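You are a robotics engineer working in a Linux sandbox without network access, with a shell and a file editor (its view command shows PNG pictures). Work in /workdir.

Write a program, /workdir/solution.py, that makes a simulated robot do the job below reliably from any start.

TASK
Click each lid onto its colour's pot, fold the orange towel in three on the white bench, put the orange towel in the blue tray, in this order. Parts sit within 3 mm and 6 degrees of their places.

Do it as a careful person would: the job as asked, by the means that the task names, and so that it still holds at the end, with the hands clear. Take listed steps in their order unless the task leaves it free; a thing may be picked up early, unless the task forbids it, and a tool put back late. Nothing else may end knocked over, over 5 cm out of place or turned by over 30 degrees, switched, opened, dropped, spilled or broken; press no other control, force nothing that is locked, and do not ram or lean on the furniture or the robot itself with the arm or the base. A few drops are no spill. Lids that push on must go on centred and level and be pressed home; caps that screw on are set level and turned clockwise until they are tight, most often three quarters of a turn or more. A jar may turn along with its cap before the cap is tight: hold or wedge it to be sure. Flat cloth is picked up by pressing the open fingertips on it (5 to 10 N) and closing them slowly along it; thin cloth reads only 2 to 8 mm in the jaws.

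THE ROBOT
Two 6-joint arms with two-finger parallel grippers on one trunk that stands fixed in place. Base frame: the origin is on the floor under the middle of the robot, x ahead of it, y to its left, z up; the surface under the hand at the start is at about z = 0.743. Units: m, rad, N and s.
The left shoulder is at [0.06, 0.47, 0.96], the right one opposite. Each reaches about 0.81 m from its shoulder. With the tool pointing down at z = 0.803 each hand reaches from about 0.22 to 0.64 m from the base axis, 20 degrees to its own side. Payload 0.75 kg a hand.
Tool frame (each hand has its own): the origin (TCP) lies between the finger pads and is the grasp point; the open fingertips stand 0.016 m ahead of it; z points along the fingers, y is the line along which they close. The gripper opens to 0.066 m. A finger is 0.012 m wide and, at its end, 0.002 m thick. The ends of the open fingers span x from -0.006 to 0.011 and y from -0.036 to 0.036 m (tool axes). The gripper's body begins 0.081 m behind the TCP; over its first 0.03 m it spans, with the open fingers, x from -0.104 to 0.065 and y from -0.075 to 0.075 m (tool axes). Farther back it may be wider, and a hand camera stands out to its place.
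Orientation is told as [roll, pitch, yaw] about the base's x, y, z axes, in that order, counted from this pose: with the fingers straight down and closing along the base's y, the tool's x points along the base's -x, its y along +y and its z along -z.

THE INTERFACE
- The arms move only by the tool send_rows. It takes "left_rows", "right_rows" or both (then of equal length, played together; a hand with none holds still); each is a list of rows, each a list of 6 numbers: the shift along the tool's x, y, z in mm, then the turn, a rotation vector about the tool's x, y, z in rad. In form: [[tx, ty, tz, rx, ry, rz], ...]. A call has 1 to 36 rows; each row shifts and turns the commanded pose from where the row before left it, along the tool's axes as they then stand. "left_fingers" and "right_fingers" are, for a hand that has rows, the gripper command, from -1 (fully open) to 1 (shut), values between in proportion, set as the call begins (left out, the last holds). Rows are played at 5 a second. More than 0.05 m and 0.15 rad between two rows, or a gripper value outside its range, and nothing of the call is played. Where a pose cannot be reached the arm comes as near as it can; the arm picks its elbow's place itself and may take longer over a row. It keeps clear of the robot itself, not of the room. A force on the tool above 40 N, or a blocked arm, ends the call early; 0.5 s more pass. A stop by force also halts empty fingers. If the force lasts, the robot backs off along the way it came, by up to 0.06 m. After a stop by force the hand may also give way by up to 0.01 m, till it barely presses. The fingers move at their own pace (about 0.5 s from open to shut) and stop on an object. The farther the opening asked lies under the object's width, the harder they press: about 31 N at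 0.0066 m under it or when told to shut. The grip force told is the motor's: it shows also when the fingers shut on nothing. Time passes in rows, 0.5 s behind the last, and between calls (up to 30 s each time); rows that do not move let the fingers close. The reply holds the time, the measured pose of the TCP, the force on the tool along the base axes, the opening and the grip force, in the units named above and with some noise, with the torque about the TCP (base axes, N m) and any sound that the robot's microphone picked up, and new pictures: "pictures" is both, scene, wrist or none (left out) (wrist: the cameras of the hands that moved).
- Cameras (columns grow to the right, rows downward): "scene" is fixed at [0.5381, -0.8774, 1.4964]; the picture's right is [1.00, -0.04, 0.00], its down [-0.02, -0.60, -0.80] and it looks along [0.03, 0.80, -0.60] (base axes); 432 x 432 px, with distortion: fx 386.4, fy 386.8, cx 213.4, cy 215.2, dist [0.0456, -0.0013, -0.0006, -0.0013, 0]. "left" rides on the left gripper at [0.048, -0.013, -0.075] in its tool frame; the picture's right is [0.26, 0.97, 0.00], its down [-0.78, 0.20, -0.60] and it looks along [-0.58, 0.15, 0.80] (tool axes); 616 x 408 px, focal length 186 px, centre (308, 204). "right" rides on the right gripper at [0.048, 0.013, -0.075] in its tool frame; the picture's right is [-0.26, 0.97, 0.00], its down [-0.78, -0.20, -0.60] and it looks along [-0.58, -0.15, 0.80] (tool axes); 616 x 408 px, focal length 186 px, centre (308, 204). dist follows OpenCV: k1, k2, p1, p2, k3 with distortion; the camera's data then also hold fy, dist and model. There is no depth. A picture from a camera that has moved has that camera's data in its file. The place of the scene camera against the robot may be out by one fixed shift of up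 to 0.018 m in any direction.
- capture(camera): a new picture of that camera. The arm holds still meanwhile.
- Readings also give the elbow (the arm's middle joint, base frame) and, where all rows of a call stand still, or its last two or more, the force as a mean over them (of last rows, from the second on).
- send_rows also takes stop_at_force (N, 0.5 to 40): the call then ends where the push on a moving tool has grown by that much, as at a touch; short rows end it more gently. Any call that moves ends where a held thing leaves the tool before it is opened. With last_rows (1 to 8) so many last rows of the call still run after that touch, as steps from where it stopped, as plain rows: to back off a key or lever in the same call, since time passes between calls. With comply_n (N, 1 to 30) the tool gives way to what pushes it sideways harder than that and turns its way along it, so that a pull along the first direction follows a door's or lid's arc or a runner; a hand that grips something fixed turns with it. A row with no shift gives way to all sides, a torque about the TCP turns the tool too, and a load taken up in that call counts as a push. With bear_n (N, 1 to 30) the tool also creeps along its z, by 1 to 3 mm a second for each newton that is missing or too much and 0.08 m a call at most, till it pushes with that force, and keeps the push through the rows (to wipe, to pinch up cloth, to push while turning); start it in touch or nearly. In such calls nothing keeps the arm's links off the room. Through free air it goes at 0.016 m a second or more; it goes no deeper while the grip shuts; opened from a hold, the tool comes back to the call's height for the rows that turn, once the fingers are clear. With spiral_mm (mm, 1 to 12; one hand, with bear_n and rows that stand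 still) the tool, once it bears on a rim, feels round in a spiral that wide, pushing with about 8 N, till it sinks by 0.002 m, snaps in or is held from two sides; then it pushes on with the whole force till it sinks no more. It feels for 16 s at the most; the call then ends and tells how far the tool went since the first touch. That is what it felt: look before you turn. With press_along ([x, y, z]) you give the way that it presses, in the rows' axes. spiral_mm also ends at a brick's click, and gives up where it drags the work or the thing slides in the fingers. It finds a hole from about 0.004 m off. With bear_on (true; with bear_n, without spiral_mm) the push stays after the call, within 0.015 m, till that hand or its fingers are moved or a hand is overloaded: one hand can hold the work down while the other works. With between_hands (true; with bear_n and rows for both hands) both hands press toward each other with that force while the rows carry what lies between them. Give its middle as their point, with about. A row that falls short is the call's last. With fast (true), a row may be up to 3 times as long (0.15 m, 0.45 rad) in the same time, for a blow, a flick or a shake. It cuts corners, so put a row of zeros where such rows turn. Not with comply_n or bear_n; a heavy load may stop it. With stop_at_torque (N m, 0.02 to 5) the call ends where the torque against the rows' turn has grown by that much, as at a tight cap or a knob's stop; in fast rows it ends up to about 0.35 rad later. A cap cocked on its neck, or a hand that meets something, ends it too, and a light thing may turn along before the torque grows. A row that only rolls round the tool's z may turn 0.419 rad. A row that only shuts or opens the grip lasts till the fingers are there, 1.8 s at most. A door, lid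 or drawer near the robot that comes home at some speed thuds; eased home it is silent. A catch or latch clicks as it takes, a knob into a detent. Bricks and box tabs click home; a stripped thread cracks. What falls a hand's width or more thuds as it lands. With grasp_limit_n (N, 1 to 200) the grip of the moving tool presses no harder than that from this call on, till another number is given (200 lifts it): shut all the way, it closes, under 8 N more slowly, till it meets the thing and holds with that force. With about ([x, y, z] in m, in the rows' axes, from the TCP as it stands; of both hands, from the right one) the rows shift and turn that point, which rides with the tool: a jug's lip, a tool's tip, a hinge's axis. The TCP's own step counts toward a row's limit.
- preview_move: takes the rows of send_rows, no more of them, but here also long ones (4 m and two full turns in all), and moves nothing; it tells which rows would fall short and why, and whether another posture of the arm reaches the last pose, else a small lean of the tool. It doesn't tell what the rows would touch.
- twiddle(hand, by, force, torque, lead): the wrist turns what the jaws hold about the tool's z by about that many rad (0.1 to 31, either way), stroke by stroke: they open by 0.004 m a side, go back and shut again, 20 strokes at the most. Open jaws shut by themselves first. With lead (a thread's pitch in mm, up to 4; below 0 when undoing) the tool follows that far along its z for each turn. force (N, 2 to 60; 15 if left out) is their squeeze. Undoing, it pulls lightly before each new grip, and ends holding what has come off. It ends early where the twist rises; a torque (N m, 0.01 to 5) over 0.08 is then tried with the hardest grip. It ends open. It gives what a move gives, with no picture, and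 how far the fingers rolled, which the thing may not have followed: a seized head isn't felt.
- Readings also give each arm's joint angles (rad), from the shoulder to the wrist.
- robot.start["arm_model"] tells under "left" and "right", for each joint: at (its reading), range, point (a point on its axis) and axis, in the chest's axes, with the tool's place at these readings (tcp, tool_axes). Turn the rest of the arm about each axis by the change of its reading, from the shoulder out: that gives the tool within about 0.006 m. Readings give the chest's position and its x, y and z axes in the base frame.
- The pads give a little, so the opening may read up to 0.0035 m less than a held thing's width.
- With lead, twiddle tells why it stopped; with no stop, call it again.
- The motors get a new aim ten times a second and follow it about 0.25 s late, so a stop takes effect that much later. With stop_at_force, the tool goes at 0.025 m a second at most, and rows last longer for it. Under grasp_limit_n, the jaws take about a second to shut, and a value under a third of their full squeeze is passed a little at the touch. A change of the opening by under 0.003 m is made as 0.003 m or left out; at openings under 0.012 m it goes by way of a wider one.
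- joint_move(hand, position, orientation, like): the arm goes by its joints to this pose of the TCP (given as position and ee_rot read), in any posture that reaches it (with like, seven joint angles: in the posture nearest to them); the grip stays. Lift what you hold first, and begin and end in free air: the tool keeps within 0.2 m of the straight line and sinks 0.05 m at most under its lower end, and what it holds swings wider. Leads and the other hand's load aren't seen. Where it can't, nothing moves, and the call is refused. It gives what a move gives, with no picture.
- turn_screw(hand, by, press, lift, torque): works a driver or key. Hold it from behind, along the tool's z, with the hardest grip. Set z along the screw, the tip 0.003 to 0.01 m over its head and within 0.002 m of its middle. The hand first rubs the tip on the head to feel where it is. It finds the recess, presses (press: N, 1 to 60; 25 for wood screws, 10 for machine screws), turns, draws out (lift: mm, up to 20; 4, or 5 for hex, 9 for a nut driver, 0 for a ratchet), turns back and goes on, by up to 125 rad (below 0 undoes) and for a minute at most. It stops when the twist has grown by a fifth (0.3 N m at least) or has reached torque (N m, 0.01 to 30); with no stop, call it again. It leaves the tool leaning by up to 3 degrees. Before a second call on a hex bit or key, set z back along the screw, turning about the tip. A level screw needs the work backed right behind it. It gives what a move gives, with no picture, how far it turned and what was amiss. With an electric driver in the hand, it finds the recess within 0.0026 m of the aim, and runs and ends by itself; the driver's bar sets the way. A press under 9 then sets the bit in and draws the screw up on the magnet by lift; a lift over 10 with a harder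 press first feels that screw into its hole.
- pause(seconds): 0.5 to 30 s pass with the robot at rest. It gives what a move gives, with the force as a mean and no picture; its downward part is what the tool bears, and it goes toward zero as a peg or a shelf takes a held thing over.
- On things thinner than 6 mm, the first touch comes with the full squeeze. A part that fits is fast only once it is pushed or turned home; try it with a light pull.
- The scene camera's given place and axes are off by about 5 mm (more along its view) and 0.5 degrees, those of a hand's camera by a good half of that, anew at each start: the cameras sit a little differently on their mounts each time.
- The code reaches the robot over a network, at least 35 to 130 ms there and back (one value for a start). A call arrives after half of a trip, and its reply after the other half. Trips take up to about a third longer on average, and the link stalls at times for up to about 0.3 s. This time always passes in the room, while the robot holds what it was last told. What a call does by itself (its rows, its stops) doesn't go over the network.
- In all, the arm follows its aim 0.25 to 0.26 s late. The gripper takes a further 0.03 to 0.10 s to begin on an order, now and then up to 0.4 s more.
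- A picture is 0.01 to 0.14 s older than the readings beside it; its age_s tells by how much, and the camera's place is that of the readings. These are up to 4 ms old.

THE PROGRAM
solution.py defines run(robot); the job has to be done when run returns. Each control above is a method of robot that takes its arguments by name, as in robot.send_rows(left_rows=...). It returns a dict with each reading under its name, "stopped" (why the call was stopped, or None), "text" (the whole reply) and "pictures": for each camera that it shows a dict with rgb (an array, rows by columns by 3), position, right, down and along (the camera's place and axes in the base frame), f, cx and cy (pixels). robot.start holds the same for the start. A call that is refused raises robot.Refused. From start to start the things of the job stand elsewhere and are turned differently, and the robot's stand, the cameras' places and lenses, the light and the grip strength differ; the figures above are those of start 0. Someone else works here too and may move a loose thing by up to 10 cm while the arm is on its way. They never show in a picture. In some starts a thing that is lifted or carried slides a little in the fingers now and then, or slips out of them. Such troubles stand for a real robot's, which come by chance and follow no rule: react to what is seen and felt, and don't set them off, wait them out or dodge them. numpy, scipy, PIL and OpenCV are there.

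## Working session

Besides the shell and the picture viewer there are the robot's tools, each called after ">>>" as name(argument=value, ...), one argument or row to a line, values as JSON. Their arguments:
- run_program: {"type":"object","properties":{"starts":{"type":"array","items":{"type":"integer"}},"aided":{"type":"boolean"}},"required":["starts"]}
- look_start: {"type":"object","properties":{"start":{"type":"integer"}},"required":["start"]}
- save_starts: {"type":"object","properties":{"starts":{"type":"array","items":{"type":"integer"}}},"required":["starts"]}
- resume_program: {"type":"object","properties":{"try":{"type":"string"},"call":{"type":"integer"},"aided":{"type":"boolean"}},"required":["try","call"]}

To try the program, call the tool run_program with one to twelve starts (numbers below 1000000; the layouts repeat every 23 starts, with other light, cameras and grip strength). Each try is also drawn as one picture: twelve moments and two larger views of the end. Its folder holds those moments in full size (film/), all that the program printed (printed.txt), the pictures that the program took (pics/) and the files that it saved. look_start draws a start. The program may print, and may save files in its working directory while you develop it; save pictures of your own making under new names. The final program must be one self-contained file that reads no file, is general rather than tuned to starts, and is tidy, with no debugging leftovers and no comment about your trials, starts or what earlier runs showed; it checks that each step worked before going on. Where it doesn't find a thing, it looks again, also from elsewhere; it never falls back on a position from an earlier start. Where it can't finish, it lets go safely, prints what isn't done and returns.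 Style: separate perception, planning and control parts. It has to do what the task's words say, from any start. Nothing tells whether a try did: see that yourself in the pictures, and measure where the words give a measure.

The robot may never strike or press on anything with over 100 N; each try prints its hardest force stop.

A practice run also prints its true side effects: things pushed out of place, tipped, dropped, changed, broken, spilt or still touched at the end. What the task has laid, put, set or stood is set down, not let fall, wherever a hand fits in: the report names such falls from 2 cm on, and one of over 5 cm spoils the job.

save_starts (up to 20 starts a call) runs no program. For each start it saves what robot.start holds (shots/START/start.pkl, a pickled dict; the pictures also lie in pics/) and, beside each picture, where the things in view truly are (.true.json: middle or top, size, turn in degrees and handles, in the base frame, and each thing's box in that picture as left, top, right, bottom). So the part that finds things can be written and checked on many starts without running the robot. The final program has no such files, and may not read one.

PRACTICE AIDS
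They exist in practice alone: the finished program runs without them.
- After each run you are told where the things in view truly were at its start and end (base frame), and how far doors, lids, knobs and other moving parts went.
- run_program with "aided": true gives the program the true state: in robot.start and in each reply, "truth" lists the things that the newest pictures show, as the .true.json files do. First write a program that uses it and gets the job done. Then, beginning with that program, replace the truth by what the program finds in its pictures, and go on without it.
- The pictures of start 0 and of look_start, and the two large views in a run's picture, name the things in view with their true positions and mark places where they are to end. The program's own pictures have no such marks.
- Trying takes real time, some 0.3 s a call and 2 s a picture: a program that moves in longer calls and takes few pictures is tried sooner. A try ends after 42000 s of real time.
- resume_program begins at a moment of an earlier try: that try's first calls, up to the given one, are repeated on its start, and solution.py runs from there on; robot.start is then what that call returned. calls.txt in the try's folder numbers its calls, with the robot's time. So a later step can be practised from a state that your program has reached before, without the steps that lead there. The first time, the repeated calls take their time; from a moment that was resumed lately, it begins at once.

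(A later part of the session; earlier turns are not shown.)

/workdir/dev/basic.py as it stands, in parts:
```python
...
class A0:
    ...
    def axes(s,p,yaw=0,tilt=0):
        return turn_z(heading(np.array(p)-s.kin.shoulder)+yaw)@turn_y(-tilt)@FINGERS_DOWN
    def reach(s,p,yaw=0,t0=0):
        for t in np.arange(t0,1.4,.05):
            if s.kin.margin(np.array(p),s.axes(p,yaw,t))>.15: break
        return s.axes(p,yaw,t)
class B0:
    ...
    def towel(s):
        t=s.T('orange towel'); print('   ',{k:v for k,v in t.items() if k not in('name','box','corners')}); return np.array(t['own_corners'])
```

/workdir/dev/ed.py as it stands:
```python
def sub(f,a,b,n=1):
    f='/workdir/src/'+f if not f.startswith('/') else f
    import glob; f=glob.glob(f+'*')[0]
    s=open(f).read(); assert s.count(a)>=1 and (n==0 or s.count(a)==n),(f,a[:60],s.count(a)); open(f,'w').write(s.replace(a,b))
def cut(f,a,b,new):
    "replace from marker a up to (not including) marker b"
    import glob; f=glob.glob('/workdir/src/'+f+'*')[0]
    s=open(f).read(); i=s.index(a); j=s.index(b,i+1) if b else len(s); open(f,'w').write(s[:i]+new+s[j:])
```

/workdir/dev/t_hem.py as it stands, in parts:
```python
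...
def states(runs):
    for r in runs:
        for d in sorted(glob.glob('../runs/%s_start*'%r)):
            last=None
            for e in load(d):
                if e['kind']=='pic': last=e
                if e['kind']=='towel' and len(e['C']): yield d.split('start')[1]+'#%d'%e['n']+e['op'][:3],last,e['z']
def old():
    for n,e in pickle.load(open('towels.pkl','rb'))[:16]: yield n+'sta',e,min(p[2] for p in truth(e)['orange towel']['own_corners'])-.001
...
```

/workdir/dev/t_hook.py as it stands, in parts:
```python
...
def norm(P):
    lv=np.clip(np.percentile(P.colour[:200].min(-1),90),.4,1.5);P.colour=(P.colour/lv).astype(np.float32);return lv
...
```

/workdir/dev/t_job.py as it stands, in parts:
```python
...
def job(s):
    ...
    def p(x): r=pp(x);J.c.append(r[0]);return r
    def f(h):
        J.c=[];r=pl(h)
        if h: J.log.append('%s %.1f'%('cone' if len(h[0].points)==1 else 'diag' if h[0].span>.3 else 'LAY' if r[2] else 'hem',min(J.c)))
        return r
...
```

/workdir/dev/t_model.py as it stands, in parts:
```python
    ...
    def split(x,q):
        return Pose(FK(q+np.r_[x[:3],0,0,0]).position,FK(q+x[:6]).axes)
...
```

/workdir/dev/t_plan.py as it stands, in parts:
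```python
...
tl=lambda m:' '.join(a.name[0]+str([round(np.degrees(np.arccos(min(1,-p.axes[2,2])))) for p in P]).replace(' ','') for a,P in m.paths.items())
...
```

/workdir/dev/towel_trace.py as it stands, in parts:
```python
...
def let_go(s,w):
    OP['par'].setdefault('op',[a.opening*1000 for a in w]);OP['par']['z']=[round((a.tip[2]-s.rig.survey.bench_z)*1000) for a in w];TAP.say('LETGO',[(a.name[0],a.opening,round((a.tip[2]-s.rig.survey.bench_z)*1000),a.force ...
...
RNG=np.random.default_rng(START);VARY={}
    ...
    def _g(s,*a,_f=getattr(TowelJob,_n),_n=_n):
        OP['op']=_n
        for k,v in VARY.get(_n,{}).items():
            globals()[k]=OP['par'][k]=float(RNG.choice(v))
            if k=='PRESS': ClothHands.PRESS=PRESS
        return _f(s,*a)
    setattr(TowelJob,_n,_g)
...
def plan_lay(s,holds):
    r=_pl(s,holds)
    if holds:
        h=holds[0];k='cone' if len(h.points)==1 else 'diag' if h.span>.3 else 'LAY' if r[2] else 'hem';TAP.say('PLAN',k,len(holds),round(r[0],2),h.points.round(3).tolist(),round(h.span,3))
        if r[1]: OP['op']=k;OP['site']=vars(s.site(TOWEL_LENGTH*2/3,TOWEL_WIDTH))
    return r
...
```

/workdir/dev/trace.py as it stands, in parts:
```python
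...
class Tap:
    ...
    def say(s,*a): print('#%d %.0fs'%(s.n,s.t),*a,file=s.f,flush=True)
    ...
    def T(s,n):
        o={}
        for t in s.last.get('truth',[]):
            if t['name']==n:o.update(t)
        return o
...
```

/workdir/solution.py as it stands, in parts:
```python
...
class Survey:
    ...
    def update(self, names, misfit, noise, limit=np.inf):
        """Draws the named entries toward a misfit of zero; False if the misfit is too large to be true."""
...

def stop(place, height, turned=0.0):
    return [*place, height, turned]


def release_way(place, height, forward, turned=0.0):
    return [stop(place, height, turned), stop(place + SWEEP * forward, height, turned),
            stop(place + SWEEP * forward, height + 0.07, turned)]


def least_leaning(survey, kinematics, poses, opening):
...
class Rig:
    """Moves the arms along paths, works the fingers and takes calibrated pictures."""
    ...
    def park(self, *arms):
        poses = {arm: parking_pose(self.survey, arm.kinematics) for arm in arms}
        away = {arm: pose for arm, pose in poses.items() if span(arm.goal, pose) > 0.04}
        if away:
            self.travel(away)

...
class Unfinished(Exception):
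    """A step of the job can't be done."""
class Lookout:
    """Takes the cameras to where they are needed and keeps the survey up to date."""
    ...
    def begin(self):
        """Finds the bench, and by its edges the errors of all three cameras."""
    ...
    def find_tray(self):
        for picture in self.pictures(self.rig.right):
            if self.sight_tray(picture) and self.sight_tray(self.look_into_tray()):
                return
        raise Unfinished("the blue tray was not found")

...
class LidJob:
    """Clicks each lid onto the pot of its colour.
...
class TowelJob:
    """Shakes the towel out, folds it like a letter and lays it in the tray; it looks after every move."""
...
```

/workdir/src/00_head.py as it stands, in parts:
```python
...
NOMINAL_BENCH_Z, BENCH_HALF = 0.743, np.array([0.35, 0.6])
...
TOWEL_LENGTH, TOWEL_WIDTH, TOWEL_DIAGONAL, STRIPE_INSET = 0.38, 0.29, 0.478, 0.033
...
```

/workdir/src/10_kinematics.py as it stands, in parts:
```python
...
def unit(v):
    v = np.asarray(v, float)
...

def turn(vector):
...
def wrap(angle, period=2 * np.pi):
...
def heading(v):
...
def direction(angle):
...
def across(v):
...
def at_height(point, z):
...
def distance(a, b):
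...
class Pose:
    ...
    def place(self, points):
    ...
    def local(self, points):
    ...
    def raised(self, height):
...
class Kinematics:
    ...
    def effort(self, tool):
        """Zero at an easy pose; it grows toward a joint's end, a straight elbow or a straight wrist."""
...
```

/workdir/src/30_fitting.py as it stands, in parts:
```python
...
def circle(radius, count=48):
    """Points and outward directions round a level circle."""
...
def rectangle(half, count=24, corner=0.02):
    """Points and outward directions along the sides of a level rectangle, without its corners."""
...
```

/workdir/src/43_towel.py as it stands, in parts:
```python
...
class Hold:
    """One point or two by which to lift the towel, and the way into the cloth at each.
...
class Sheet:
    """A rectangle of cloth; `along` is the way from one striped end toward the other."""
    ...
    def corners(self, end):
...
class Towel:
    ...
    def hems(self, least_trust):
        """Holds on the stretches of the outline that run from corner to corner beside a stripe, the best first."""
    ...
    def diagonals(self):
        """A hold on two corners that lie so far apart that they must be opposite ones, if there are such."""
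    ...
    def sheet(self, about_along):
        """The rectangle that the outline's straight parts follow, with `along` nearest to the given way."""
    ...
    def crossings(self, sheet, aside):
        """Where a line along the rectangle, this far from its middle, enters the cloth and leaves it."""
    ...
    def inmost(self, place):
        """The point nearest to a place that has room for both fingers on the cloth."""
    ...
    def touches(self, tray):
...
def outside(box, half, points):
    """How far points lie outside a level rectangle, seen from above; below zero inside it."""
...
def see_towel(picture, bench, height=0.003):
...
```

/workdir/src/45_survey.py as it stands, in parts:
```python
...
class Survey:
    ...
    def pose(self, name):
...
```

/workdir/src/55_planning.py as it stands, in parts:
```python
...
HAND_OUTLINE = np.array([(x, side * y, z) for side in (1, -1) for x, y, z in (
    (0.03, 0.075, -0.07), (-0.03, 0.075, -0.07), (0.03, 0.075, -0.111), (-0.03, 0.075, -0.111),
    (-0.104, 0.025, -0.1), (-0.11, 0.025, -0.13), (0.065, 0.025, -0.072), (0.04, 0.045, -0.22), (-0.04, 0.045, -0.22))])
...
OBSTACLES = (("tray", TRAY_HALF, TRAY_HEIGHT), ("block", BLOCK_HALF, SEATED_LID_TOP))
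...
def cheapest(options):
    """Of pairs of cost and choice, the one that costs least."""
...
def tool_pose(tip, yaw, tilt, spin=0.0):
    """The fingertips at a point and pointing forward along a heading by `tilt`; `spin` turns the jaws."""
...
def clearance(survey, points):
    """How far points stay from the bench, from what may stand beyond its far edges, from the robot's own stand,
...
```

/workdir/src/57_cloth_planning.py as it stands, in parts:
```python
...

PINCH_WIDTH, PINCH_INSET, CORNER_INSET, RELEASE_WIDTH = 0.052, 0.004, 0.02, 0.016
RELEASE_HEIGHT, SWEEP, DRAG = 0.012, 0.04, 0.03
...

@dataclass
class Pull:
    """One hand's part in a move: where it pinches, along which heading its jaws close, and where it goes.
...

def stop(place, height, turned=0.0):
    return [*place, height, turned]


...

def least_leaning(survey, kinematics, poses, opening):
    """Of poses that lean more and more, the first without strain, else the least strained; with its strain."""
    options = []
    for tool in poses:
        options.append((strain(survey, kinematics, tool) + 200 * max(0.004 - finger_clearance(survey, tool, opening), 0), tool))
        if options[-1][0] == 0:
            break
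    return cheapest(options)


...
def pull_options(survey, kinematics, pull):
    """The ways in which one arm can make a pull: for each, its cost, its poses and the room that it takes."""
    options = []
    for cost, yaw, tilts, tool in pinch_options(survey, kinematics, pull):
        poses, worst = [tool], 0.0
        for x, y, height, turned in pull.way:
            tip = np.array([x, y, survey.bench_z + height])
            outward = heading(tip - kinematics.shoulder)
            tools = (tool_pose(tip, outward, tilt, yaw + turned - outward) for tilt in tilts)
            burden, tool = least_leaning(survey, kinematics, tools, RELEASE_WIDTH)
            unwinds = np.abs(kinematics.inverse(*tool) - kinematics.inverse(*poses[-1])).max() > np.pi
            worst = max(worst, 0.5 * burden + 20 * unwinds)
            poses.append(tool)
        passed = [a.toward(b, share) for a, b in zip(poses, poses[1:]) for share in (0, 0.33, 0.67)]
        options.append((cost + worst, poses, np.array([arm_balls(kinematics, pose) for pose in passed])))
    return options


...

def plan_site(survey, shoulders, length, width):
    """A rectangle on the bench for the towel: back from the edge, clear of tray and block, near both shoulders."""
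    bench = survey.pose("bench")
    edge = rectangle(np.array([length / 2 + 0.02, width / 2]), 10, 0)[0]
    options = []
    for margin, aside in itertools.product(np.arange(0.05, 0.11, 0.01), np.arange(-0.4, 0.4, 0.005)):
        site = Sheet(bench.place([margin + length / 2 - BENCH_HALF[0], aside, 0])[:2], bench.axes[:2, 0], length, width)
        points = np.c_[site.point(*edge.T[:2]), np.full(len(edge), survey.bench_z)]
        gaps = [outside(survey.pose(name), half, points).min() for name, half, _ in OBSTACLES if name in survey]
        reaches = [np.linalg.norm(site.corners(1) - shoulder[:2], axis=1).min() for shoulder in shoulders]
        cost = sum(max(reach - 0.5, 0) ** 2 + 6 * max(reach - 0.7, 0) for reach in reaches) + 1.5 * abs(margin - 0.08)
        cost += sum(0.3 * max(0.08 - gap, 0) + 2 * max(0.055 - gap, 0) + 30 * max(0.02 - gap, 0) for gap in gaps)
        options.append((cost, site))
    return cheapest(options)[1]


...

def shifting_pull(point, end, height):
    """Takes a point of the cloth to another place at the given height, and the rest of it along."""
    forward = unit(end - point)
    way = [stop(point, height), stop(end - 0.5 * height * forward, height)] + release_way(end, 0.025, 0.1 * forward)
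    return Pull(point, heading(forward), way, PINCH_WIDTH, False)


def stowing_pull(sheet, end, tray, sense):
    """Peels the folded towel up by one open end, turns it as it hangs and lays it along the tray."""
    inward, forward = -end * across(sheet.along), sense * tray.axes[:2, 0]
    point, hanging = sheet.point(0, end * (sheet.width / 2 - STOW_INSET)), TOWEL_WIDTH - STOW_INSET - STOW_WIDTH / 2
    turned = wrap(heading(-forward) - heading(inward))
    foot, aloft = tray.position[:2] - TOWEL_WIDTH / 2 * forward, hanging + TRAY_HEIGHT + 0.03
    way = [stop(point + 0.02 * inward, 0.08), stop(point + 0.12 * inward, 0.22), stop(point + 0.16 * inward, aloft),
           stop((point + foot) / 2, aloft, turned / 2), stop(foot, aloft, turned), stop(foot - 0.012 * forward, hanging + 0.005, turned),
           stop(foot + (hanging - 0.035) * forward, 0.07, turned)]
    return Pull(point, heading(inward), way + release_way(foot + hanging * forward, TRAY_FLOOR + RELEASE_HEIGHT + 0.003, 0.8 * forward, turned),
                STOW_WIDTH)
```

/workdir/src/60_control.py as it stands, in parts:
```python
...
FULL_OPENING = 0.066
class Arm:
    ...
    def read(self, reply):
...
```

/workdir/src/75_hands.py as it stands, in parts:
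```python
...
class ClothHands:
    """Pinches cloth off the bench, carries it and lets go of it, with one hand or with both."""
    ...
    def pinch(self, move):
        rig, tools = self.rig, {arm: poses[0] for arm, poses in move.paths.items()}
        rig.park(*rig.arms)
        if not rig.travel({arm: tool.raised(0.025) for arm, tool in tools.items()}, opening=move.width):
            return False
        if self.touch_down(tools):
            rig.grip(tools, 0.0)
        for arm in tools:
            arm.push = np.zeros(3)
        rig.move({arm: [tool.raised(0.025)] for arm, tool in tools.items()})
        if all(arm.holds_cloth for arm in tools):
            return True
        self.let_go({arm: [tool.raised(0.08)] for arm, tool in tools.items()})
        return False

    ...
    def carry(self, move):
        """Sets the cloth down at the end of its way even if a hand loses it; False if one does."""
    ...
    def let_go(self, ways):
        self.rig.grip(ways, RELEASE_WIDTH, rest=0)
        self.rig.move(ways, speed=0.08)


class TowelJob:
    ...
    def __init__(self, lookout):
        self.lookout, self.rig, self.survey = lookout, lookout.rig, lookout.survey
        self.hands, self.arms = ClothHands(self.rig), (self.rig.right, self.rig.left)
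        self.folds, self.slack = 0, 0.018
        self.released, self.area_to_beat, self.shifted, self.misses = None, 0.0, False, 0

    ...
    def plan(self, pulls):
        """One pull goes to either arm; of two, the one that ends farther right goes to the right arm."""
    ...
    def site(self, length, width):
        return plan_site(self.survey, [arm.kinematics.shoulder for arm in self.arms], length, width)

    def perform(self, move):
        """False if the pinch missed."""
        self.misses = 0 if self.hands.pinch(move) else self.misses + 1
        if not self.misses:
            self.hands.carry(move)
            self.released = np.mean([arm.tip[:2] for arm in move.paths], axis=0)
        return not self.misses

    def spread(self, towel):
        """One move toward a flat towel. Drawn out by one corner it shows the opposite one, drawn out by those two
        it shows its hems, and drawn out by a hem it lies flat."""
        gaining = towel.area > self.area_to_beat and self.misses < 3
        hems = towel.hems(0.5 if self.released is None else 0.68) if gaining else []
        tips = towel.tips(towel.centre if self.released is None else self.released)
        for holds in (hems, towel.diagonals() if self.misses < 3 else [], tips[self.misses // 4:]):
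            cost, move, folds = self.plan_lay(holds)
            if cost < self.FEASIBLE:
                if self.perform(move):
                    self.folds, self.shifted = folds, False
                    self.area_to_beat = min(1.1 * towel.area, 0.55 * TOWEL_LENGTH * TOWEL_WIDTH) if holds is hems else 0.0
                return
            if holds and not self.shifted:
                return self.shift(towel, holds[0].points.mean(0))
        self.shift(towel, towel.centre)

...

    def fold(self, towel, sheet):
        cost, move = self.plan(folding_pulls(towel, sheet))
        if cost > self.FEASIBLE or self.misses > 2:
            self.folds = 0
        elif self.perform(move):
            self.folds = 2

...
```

```bash
cd /workdir/dev && python - <<'E'
from ed import *
cut('57','PINCH_WIDTH, PINCH_INSET','@dataclass','''PINCH_WIDTH, PINCH_INSET, CORNER_INSET, RELEASE_WIDTH = 0.058, 0.007, 0.02, 0.033
RELEASE_HEIGHT, SWEEP, OVERHANG = 0.012, 0.03, 0.035
FOLD_HEIGHT, FOLD_RISE, FOLD_LEAN = 0.015, 0.0, 0.0
STOW_INSET, STOW_WIDTH = 0.015, 0.06
SAGS = ((0.1, 0.043), (0.16, 0.088), (0.22, 0.148), (0.3, 0.22))
CONE_QUARTERS = (1, 3)


''')
cut('57','def stop(','def least_leaning','''def stop(place, height, turned=0.0, lean=0.0):
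    return [*place, height, turned, lean]


def release_way(place, height, sweep, turned=0.0, rise=0.0, lean=0.0):
    return [stop(place, height, turned, lean), stop(place + sweep, height + rise, turned, lean),
            stop(place + sweep, height + 0.08, turned)]


''')
sub('57','''        for x, y, height, turned in pull.way:
            tip = np.array([x, y, survey.bench_z + height])
            outward = heading(tip - kinematics.shoulder)
            tools = (tool_pose(tip, outward, tilt, yaw + turned - outward) for tilt in tilts)
''','''        for x, y, height, turned, lean in pull.way:
            tip = Pose(np.array([x, y, survey.bench_z + height]), turn(lean * at_height(across(direction(pull.line + turned)), 0)))
            outward = heading(tip.position - kinematics.shoulder)
            tools = (tip.carry(tool_pose(np.zeros(3), outward, tilt, yaw + turned - outward)) for tilt in tilts)
''')
cut('57','def plan_site','def shifting_pull','''def room(survey, places):
    """How far places on the bench are from its edges, and how far from tray and block."""
    points = np.insert(places, 2, survey.bench_z, axis=-1)
    gaps = [outside(survey.pose(name), half, points) for name, half, _ in OBSTACLES if name in survey]
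    return -outside(survey.pose("bench"), BENCH_HALF, points), np.min(gaps, axis=0)


def plan_site(survey, shoulders, length, width):
    """A rectangle on the bench for the towel: back from the edge, clear of tray and block, near both shoulders."""
    bench = survey.pose("bench")
    edge = rectangle(np.array([length / 2 + 0.02, width / 2]), 10, 0)[0]
    options = []
    for margin, aside in itertools.product(np.arange(0.05, 0.11, 0.01), np.arange(-0.4, 0.4, 0.005)):
        site = Sheet(bench.place([margin + length / 2 - BENCH_HALF[0], aside, 0])[:2], bench.axes[:2, 0], length, width)
        gap = room(survey, site.point(*edge.T[:2]))[1].min()
        reaches = [np.linalg.norm(site.corners(1) - shoulder, axis=1).min() for shoulder in shoulders]
        cost = sum(max(reach - 0.5, 0) ** 2 + 6 * max(reach - 0.7, 0) for reach in reaches) + 1.5 * abs(margin - 0.07)
        options.append((cost + 0.3 * max(0.08 - gap, 0) + 2 * max(0.055 - gap, 0) + 30 * max(0.02 - gap, 0), site))
    return cheapest(options)[1]


def plan_shift(survey, shoulders, towel, points):
    """How far to slide the towel so that it lies free, with two of its points within easy reach, one of each arm."""
    shifts = np.stack(np.meshgrid(*[np.arange(-0.6, 0.6, 0.01)] * 2), -1).reshape(-1, 1, 2)
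    cost = np.min([np.sum(np.maximum(np.linalg.norm(points[::sense] + shifts - shoulders, axis=-1) - 0.52, 0) ** 2, 1)
                   for sense in (1, -1)], axis=0)
    for places, wanted in ((points, 0.05), (towel.centre, 0.12)):
        cost += 2 * np.maximum(wanted - np.min(room(survey, places + shifts), axis=(0, 2)), 0)
    return shifts[np.argmin(cost + 0.02 * np.linalg.norm(shifts[:, 0], axis=1)), 0]


def laying_pulls(hold, site, run_up, sense, sag, fold):
    """Lifts the towel till it hangs and draws it onto the site; with `fold`, the last third is then laid back.

    The run-up begins beyond the bench's edge, which wipes the trailing hem out flat. `sense` tells which of the
    hold's points goes to the site's right. `sag` is the height at which the hands stop drawing, with the length of
    cloth that the curve down from there takes up.
    """
    points, lines = hold.points[::sense], hold.inward[::sense]
    facing = across(points[1] - points[0]) if len(points) == 2 else lines[0]
    turned, farthest = wrap(heading(-site.along) - heading(facing)), hold.drop - sag[1]
    profile = [(-run_up, min(hold.drop + 0.06, 0.48)), (-run_up, hold.drop - 0.015), (farthest, sag[0])]
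    if fold:
        profile += [(site.length - 0.013, 0.1), (site.length - 0.06, 0.06)]
        end, height, sweep = TOWEL_LENGTH * 4 / 3 - hold.drop + 0.006, RELEASE_HEIGHT, -SWEEP
    else:
        end, height, sweep = farthest + 0.01, 0.2 * sag[0], 0.0
    pulls = []
    for point, line, aside in zip(points, lines, np.array([-0.5, 0.5]) * hold.span):
        foot = site.point(-site.length / 2, aside)
        way = [stop(point, 0.09), stop((point + foot) / 2, 0.9 * hold.drop, turned / 2)]
        way += [stop(foot + ahead * site.along, up, turned) for ahead, up in profile]
        way += release_way(foot + end * site.along, height, sweep * site.along, turned)
        pulls.append(Pull(point, heading(line), way, PINCH_WIDTH, hold.clean))
    return pulls


def folding_pulls(towel, sheet):
    """Carries the free hem over onto the first crease, in an arc low enough not to drag the rest along."""
    pulls = []
    for aside in np.array([-1, 1]) * (sheet.width / 2 - CORNER_INSET):
        hem, crease = towel.crossings(sheet, aside)
        point, end = hem + PINCH_INSET * sheet.along, crease - (PINCH_INSET + PINCH_WIDTH - 0.018) * sheet.along
        radius = distance(point, end) / 2
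        way = [stop(point + share * (end - point), rise * radius, 0.0, share * FOLD_LEAN) for share, rise in ((0.1, 0.45), (0.5, 0.88), (0.85, 0.55))]
        way += release_way(end, FOLD_HEIGHT, SWEEP * sheet.along, 0.0, FOLD_RISE, FOLD_LEAN)
        pulls.append(Pull(point, heading(sheet.along), way, PINCH_WIDTH))
    return pulls


''')
sub('57','release_way(end, 0.025, 0.1 * forward)','release_way(end, 0.025, 0.0)')
sub('57','0.8 * forward, turned)','SWEEP * forward, turned)')
sub('75','''        self.let_go({arm: [tool.raised(0.08)] for arm, tool in tools.items()})''','''        self.let_go({arm: [tool.raised(0.025), tool.raised(0.08)] for arm, tool in tools.items()})''')
sub('75','''        self.rig.move(ways, speed=0.08)
''','''        self.rig.move({arm: poses[:1] for arm, poses in ways.items()}, speed=0.08, free=False)
        self.rig.move({arm: poses[1:] for arm, poses in ways.items()}, speed=0.08, opening=FULL_OPENING)
''')
sub('75','''        self.folds, self.slack = 0, 0.018
        self.released, self.area_to_beat, self.shifted, self.misses = None, 0.0, False, 0''','''        self.shoulders = np.array([arm.kinematics.shoulder[:2] for arm in self.arms])
        self.folds, self.slack = 0, 0.018
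        self.released, self.span_to_beat, self.shifts, self.misses = None, 0.0, 0, 0''')
sub('75','[arm.kinematics.shoulder for arm in self.arms], length, width)','self.shoulders, length, width)')
cut('75','        gaining = towel.area','    def fold(','''        hems = [hold for hold in towel.hems(0.5 if self.released is None else 0.68) if hold.span > self.span_to_beat]
        tips = towel.tips(towel.centre if self.released is None else self.released)[self.misses // 4:]
        for holds in (hems, towel.diagonals(), tips) if self.misses < 3 else (tips,):
            hold, move, folds = self.plan_lay(holds)
            if move:
                if self.perform(move):
                    self.folds, self.shifts = folds, 0
                    self.released = np.mean([arm.tip[:2] for arm in move.paths], axis=0)
                    self.span_to_beat = min(hold.span + 0.015, TOWEL_WIDTH - 2 * CORNER_INSET - 0.025) if holds is hems else 0.0
                return
            if holds and self.shifts < 2:
                return self.shift(towel, holds[0].points)
        self.shift(towel, towel.centre[None])

    def plan_lay(self, holds):
        """The first hold that can be laid out, the move and the number of folds that it makes."""
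        bench = self.survey.pose("bench")
        choices = [(hold, (0,), sag, 1) for hold in holds if hold.clean and hold.inward[0] @ bench.axes[:2, 0] > 0 for sag in SAGS[:2]]
        for hold in holds:
            choices += [(hold, CONE_QUARTERS, SAGS[0], 0)] * (len(hold.points) == 1)
            choices += [(hold, (0,), sag, 0) for sag in SAGS if sag[0] < 0.7 * hold.drop]
        for hold, quarters, sag, folds in choices:
            if quarters == (0,):
                site = self.site(TOWEL_LENGTH * 2 / 3, max(hold.span + 2 * CORNER_INSET, TOWEL_WIDTH))
                run_up = BENCH_HALF[0] + bench.local(at_height(site.centre, 0))[0] - site.length / 2 + OVERHANG
            else:
                site, run_up = self.site(0.15, hold.drop + 0.02), 0.04
            cost, move = cheapest(self.plan(laying_pulls(hold, site.turned(quarter), run_up, sense, sag, folds))
                                  for quarter in quarters for sense in (1, -1)[:len(hold.points)])
            if cost < self.FEASIBLE:
                return hold, move, folds
        return None, None, 0

    def shift(self, towel, wanted):
        """Slides the towel, or lifts it out of the tray, so that the wanted points of it come within easy reach."""
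        shift = plan_shift(self.survey, self.shoulders, towel, wanted)
        height = 0.3 if towel.touches(self.survey.pose("tray")) else 0.02
        best = towel.centre + 0.04 * unit(shift)
        points = [towel.inmost(best + offset[:2]) for offset in [np.zeros(2), *circle(0.08, 6)[0]]]
        plans = [self.plan([shifting_pull(point, point + shift + 0.015 * unit(shift), height)]) for point in points]
        self.perform(cheapest((cost + 5 * distance(point, best), move) for point, (cost, move) in zip(points, plans))[1])
        self.shifts += 1

''')
sub('75','''            self.hands.carry(move)
            self.released = np.mean([arm.tip[:2] for arm in move.paths], axis=0)
''','''            self.hands.carry(move)
''')
sub('/workdir/dev/towel_trace',"len(holds),round(r[0],2),","len(holds),bool(r[1]),")
sub('/workdir/dev/towel_trace',"if k=='PRESS': ClothHands.PRESS=PRESS","if k=='PRESS': ClothHands.PRESS=PRESS\n            if k=='CONE': globals()['CONE_QUARTERS']=(1,3) if CONE else (0,)")
E
cat t_job.py t_plan.py t_hem.py; sed -n 1,90p ../src/45_survey.py
```

```text
"dry run of the spreading decisions on saved states"
from t_plan import *
from t_hem import states,old
import types,collections
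def job(s):
    S,arms=world(s);J=TowelJob(types.SimpleNamespace(rig=types.SimpleNamespace(right=arms[0],left=arms[1]),survey=S));J.log=[]
    J.perform=lambda m:J.log.append('DO '+' '.join(a.name[0]+'%d'%np.degrees(np.arccos(min(1,-p[0].axes[2,2]))) for a,p in m.paths.items()))
    pl=J.plan_lay;pp=J.plan;J.c=[]
    def p(x): r=pp(x);J.c.append(r[0]);return r
    def f(h):
        J.c=[];r=pl(h)
        if h: J.log.append('%s %.1f'%('cone' if len(h[0].points)==1 else 'diag' if h[0].span>.3 else 'LAY' if r[2] else 'hem',min(J.c)))
        return r
    J.plan_lay=f;J.plan=p;return J
if __name__=='__main__':
  import re
  for i,(name,e,z) in enumerate(itertools.chain(old(),states(sys.argv[1:]))):
    if i>=16 and i%5: continue
    J=job(int(re.match(r'\d+',name)[0]));t=see_towel(pic(e),J.survey.pose('bench'));t0=time.time()
    if 'sta' not in name: J.released=t.centre
    J.spread(t);print(name,*J.log,'%.1f %.0fs'%(min(J.c),time.time()-t0),end=' | ',flush=True)
from lib import *
import time
class A:
    def __init__(s,n,d): s.name=n;s.kinematics=Kinematics(1 if n=='left' else -1,d['arm_model'][n],d['chest position'])
def world(s):
    d,T=shot(s%23);S=Survey();tr=T['blue tray'];z=tr['foot_top_z'][0];S.assume('height',[z],[.001]);yaw=np.radians(tr['yaw']+90)
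    S.assume('tray',tr['centre'][:2]+[yaw],[1]*3);b=T['paint pot block'];S.assume('block',b['centre'][:2]+[np.radians(b['yaw'])],[1]*3)
    c=T['white bench']['top'][:2] if 'white bench' in T else list(S.pose('tray').place([.12,.37,0])[:2]);S.assume('bench',c+[yaw],[1]*3)
    return S,[A('right',d),A('left',d)]
tl=lambda m:' '.join(a.name[0]+str([round(np.degrees(np.arccos(min(1,-p.axes[2,2])))) for p in P]).replace(' ','') for a,P in m.paths.items())
if __name__=='__main__':
  ims=[]
  for name,e in pickle.load(open('towels.pkl','rb'))[:16]:
    S,arms=world(int(name));t0=time.time();t=see_towel(pic(e),S.pose('bench'));h=t.hem();site=plan_site(S,[a.kinematics.shoulder for a in arms])
    P=lambda pulls:plan_pulls(S,dict(zip(arms,pulls)))
    c,m=cheapest(P(laying_pulls(h,site,k)) for k in(1,-1));c0,m0=P(laying_pulls(site.hem(),site,-1))
    sh=site.centre+.5*(t.centre-h.holds.mean(0))-t.centre;h2=copy.copy(h);h2.holds=h.holds+sh;c2,m2=cheapest(P(laying_pulls(h2,site,k)) for k in(1,-1))
    f=Sheet(site.point(.04,0),site.along,.127,.29);cs,ms=cheapest(plan_pulls(S,{a:stowing_pull(f,en,S.pose('tray'),se)}) for a in arms for en in(-1,1) for se in(-1,1))
    print(int(name)%23,site.centre,'span %.2f heap %.1f shifted %.1f ideal %.1f stow %.1f'%(h.span,c,c2,c0,cs),*([tl(m0),tl(ms)] if name in('10','22','12') else []),'%.1fs'%(time.time()-t0))
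from lib import *
import os
def states(runs):
    for r in runs:
        for d in sorted(glob.glob('../runs/%s_start*'%r)):
            last=None
            for e in load(d):
                if e['kind']=='pic': last=e
                if e['kind']=='towel' and len(e['C']): yield d.split('start')[1]+'#%d'%e['n']+e['op'][:3],last,e['z']
def old():
    for n,e in pickle.load(open('towels.pkl','rb'))[:16]: yield n+'sta',e,min(p[2] for p in truth(e)['orange towel']['own_corners'])-.001
if __name__=='__main__':
    ims=[];rows=[]
    for name,e,z in itertools.chain(old(),states(sys.argv[1:])):
        C=np.array(truth(e)['orange towel']['own_corners'])[:,:2];t=see_towel(pic(e),Pose(np.array([.57,0,z]),np.eye(3)));H=t.hems()
        if not H:
            if 'sta' in name: print('none',name)
            continue
        h=H[0];err=min(max(distance(h.points[0],C[a]),distance(h.points[1],C[b])) for a,b in((0,1),(1,0),(2,3),(3,2)))
        if h.clean and err<.04: continue
        im,px=towel_image(t,170,C.tolist(),'%s t%.2f e%d'%(name,h.trust,err*1000));cv2.line(im,px(h.points[0]),px(h.points[1]),(0,160,0));rows.append((h.trust,err,im))
    rows.sort(key=lambda r:r[0]);print([(round(float(a),2),round(b*1000)) for a,b,_ in rows]);sheet_of([r[2] for r in rows if r[1]>.055 or r[0]<.6],10)
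# ======================================================================================
# Perception: what all sightings say together
# ======================================================================================

class Survey:
    """One Kalman filter over the bench's height, the places of the rigid things and the cameras' errors."""

    ARM_ERROR = [0.025, 0.008, 0.008, 0.07, 0.05, 0.06, 0.012, 0.007, 0.006]

    def __init__(self):
        self.slots, self.mean, self.covariance = {}, np.zeros(0), np.zeros((0, 0))
        self.assume("height", [NOMINAL_BENCH_Z], [0.01])
        self.assume("scene", np.zeros(6), [0.012] * 3 + [0.008] * 3)

    def __contains__(self, name):
        return name in self.slots

    def __getitem__(self, name):
        return self.mean[self.slots[name]]

    @property
    def bench_z(self):
        return float(self["height"][0])

    def pose(self, name):
        return Pose(at_height(self[name], self.bench_z), turn_z(self[name][2]))

    def assume(self, name, mean, spread):
        """Begins an entry afresh."""
        if name not in self:
            self.slots[name] = len(self.mean) + np.arange(len(mean))
            self.mean, self.covariance = np.r_[self.mean, mean], block_diag(self.covariance, np.eye(len(mean)))
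        slots = self.slots[name]
        self.mean[slots] = mean
        self.covariance[slots] = self.covariance[:, slots] = 0
        self.covariance[slots, slots] = np.square(spread)

    def update(self, names, misfit, noise, limit=np.inf):
        """Draws the named entries toward a misfit of zero; False if the misfit is too large to be true."""
        slots = np.concatenate([self.slots[name] for name in names])
        miss = misfit(self.mean[slots])
        slope = np.zeros((len(miss), len(self.mean)))
        slope[:, slots] = derivative(misfit, self.mean[slots])
        weight = np.linalg.inv(slope @ self.covariance @ slope.T + noise)
        surprise = np.sqrt(miss @ weight @ miss)
        if surprise > limit:
            return False
        gain = self.covariance @ slope.T @ weight / max(1.0, surprise / 3) ** 2
        self.mean = self.mean - gain @ miss
        self.covariance = self.covariance - gain @ slope @ self.covariance
        return True

    def add_arm(self, name, kinematics):
        """An arm's joints are off by degrees, but such that its fingertips are off by millimetres only."""
        self.assume(name, np.zeros(9), self.ARM_ERROR)
        place = at_height(kinematics.shoulder + [0.45, 0, 0], NOMINAL_BENCH_Z + 0.05)
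        slope = kinematics.jacobian(kinematics.inverse(place, FINGERS_DOWN))[:3]
        self.update([name], lambda errors: slope @ errors[:6] + errors[6:], np.eye(3) * 0.005 ** 2)

    def aim(self, picture):
        picture.position, picture.axes = picture.mounting(self[picture.camera])

    def sight(self, name, picture, fit, loose=True):
        """Takes in a thing's fitted pose. A loose thing may have been nudged, or moved right away."""
        seen = Pose(picture.position, picture.axes).relative(fit)

        def misfit(values):
            pose = picture.mounting(values[4:]).carry(seen)
            return np.r_[pose.position - at_height(values, values[3]), turn_vector(pose.axes @ turn_z(-values[2]))]

        place = np.r_[fit.position[:2], heading(fit.axes[:, 0])]
        noise = 4 * fit.covariance + np.diag(np.square([0.0012] * 3 + [0.005] * 3))
        names = [name, "height", picture.camera]
        if name in self and loose:
            self.covariance[self.slots[name], self.slots[name]] += np.square([0.003, 0.003, 0.015])
        if name not in self or not self.update(names, misfit, noise, 6.0) and loose:
            self.assume(name, place, [0.1, 0.1, 0.5])
            self.update(names, misfit, noise, 6.0)
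        self.aim(picture)
        fit.position, fit.axes = Pose(picture.position, picture.axes).carry(seen)


def derivative(function, values, step=1e-5):
    here = function(values)
    return np.column_stack([(function(values + step * e) - here) / step for e in np.eye(len(values))])
```

```bash
cd /workdir/dev && python - <<'E'
s=open('t_job.py').read()
s=s[:s.index("if __name__")]+'''if __name__=='__main__':
  import re
  for i,(name,e,z) in enumerate(itertools.chain(old(),states(sys.argv[1:]))):
    s=int(re.match(r'\\d+',name)[0])
    if i>=16 and i%(2 if s in(12,22) else 9): continue
    J=job(s);t=see_towel(pic(e),J.survey.pose('bench'));t0=time.time()
    if 'sta' not in name: J.released=t.centre
    J.spread(t);print(name,*J.log,'%.0fs'%(time.time()-t0),end=' | ',flush=True)
'''
s=s.replace("min(J.c)))","min(J.c))+'/%d'%len(J.c))")
open('t_job.py','w').write(s)
E
timeout 570 python t_job.py 019
```

```text
10sta hem 0.2/2 DO r0 l29 1s | 12sta hem 36.2/6 DO r24 5s | 15sta hem 0.1/2 DO r0 l24 1s | 19sta hem 0.2/2 DO r24 l29 1s | 22sta hem 18.0/6 DO l0 5s | 4sta hem 1.3/2 DO r0 l42 1s | 5sta hem 0.2/2 DO r0 l36 1s | 7sta hem 17.7/6 DO r24 4s | 23sta hem 0.6/2 DO r24 l24 1s | 27sta hem 1.4/2 DO r24 l42 1s | 30sta hem 18.1/6 DO r24 4s | 33sta hem 0.2/2 DO r0 l29 1s | 36sta hem 0.4/2 DO r36 l36 1s | 37sta hem 0.1/2 DO r0 l18 1s | 41sta hem 6.4/6 DO r36 4s | 44sta hem 0.2/2 DO r24 l24 1s | 0#172hem LAY 1.9/2 DO r0 l0 1s | 1#163sta hem 0.2/2 DO r0 l29 1s | 1#307hem hem 8.9/6 DO r42 4s | 10#235fol cone 0.7/10 DO r29 5s | 10#380con cone 0.7/4 DO r42 2s | 12#202shi hem 2.0/10 DO r42 l36 5s | 12#230shi hem 1.1/2 DO r0 l42 1s | 12#258shi hem 0.8/2 DO r0 l18 1s | 12#288shi hem 45.5/6 DO l29 5s | 12#316shi hem 2.3/4 DO r42 l36 2s | 12#344shi hem 1.0/2 DO r0 l0 1s | 12#376shi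 cone 0.7/2 DO l29 1s | 15#267LAY LAY 0.2/2 DO r0 l0 1s | 15#411hem LAY 0.1/2 DO r0 l0 1s | 18#263con hem 0.1/2 DO r0 l0 1s | 20#213LAY LAY 0.2/2 DO r0 l0 1s | 20#364LAY LAY 0.1/2 DO r0 l0 1s | 22#160shi hem 4.8/6 DO l0 5s | 22#193shi hem 3.4/6 DO l0 5s | 22#228shi hem 14.5/6 DO l0 5s | 22#264shi hem 1.8/6 DO r29 l0 3s | 22#298shi cone 1.7/2 DO l42 1s | 22#336con hem 80.3/6 DO l0 5s | 22#373con hem 6.8/6 DO l0 6s | 3#188hem hem 16.7/16 DO l0 8s | 3#320hem hem 0.1/2 DO r0 l0 1s | 4#249LAY LAY 0.2/2 DO r0 l0 1s | 9#170sta hem 8.6/6 DO r6 4s | 9#313hem hem 0.1/2 DO r0 l24 1s | 
```

```bash
cd /workdir/dev && cat > t_ideal.py <<'E'
from t_job import *
for s in map(int,sys.argv[1:]):
    J=job(s);S=J.survey;site=J.site(TOWEL_LENGTH*2/3,TOWEL_WIDTH);b=S.pose('bench');ru=BENCH_HALF[0]+b.local(at_height(site.centre,0))[0]-site.length/2+OVERHANG
    h=Hold(site.point(-site.length/2+PINCH_INSET,np.array([.125,-.125])),np.array([site.along]*2),.25,.344,True)
    print(s,'site',site.centre,'run',round(ru,3),end=' ')
    for sag in SAGS[:2]:
        c,m=cheapest(J.plan(laying_pulls(h,site,ru,k,sag,1)) for k in(1,-1));print('%.1f'%c,end=' ')
        if c>1:
            print(tl(m))
            for a,P in m.paths.items(): print('  ',a.name[0],np.round([a.kinematics.effort(p) for p in P],1),np.round([clearance(S,p.place(HAND_OUTLINE))*1000 for p in P]))
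        else: break
    print()
E
python t_ideal.py 0 2 7 12 13 21 22
```

```text
0 site [0.421 0.114] run 0.105 0.1 
2 site [ 0.415 -0.022] run 0.105 0.2 
7 site [ 0.447 -0.018] run 0.105 0.1 
12 site [ 0.51  -0.008] run 0.105 0.1 
13 site [0.437 0.083] run 0.105 0.1 
21 site [0.427 0.001] run 0.105 0.1 
22 site [0.377 0.265] run 0.085 2.1 r[24,24,42,48,36,66,54,48,36,36,36] l[36,0,0,0,0,0,0,0,0,0,0]
   r [0.  0.  0.  0.  0.  2.8 0.1 0.1 1.2 0.  0. ] [  7.  57. 195. 176. 208.  37.  62.  35.  10.  10.  90.]
   l [0 0 0 0 0 0 0 0 0 0 0] [  8.  89. 309. 403. 328. 159. 174. 146.  98.  98. 123.]
1.3 r[24,24,42,48,36,60,54,48,36,36,36] l[36,0,0,0,0,0,0,0,0,0,0]
   r [0.  0.  0.  0.  0.  0.1 0.1 0.1 1.2 0.  0. ] [  7.  57. 195. 176. 208. 110.  62.  35.  10.  10.  90.]
   l [0 0 0 0 0 0 0 0 0 0 0] [  8.  89. 309. 403. 328. 197. 174. 146.  98.  98. 123.]
```

```bash
cd /workdir && cat > dev/exp10.py <<'E'
VARY.update(spread=dict(PINCH_WIDTH=[.054,.062],PINCH_INSET=[.005,.01],RELEASE_WIDTH=[.025,.04],RELEASE_HEIGHT=[.012,.02],SWEEP=[.02,.04],CONE=[0,1]),
  fold=dict(PINCH_WIDTH=[.052,.06],PINCH_INSET=[.007],RELEASE_WIDTH=[.022,.035,.06],FOLD_HEIGHT=[.013,.028],SWEEP=[.03,.055],FOLD_RISE=[0,.035],FOLD_LEAN=[0,.45]),
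  stow=dict(STOW_INSET=[.008,.02],RELEASE_WIDTH=[.04,.066],RELEASE_HEIGHT=[.012],SWEEP=[.001,.04]))
class Again(Exception): pass
def run(robot):
    robot=Tap(robot); rig=Rig(robot); lo=Lookout(rig); lo.begin(); lo.find_tray()
    try: LidJob(lo).run()
    except Unfinished as e: print(e)
    count=[0];f=TowelJob.find;st=TowelJob.stow
    def find(s):
        t=f(s);count[0]+=1
        if count[0]>40: raise Unfinished('budget')
        return t
    def stow(s,*a):
        if RNG.random()<.5: raise Again()
        return st(s,*a)
    TowelJob.find=find;TowelJob.stow=stow
    while count[0]<38:
        J=TowelJob(lo)
        if count[0]: J.released=np.array([.6,0])
        try: J.run();print('done',count[0],end=' ');TAP.say('DONE')
        except Again: print('folded',count[0],end=' ')
        except Unfinished as e: print(e)
    rig.park(*rig.arms)
E
cat src/*.py dev/trace.py dev/towel_trace.py dev/exp10.py > solution.py && python -c "import solution" && echo ok; cd dev; python - <<'E'
from t_job import *
import t_job,lib
for name,e,z in states(['019']):
    if name in('0#272LAY','9#217LAY','18#312LAY'):
        J=job(int(name.split('#')[0]));t=see_towel(pic(e),J.survey.pose('bench'));lib.FOLD_LEAN=.45
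        c,m=J.plan(folding_pulls(t,t.sheet(np.array([1,0]))));print(c,tl(m),[p[-3].axes[:,2] for p in m.paths.values()])
E
```

```text
ok
0.12005870114919429 r[24,23,20,24,27,31,24] l[0,3,13,22,20,11,0] [array([ 0.025,  0.456, -0.89 ]), array([-0.348, -0.007, -0.938])]
0.15221557948974018 r[0,3,13,14,18,21,18] l[0,3,13,12,16,19,18] [array([-0.011,  0.303, -0.953]), array([-0.004, -0.27 , -0.963])]
0.14255188504971222 r[0,3,13,18,18,18,6] l[0,3,13,13,13,14,12] [array([-0.194,  0.236, -0.952]), array([-0.104, -0.203, -0.974])]
```

```bash
cd /workdir/dev && python - <<'E'
from ed import *
cut('57','def stop(','def least_leaning','''def stop(place, height, turned=0.0):
    return [*place, height, turned]


def release_way(place, height, sweep, turned=0.0, rise=0.0):
    return [stop(place, height, turned), stop(place + sweep, height + rise, turned), stop(place + sweep, height + 0.08, turned)]


''')
sub('57','''        for x, y, height, turned, lean in pull.way:
            tip = Pose(np.array([x, y, survey.bench_z + height]), turn(lean * at_height(across(direction(pull.line + turned)), 0)))
            outward = heading(tip.position - kinematics.shoulder)
            tools = (tip.carry(tool_pose(np.zeros(3), outward, tilt, yaw + turned - outward)) for tilt in tilts)
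''','''        for x, y, height, turned in pull.way:
            tip = np.array([x, y, survey.bench_z + height])
            outward = heading(tip - kinematics.shoulder)
            tools = (tool_pose(tip, outward, tilt, yaw + turned - outward) for tilt in tilts)
''')
sub('57',', 0.0, share * FOLD_LEAN)',')');sub('57',', FOLD_RISE, FOLD_LEAN)',', FOLD_RISE)');sub('57','FOLD_RISE, FOLD_LEAN = 0.015, 0.0, 0.0','FOLD_RISE = 0.015, 0.0')
sub('/workdir/dev/exp10',',FOLD_LEAN=[0,.45]','')
E
cd ..; cat src/*.py dev/trace.py dev/towel_trace.py dev/exp10.py > solution.py && python -c "import solution" && echo ok
```

```text
ok
```

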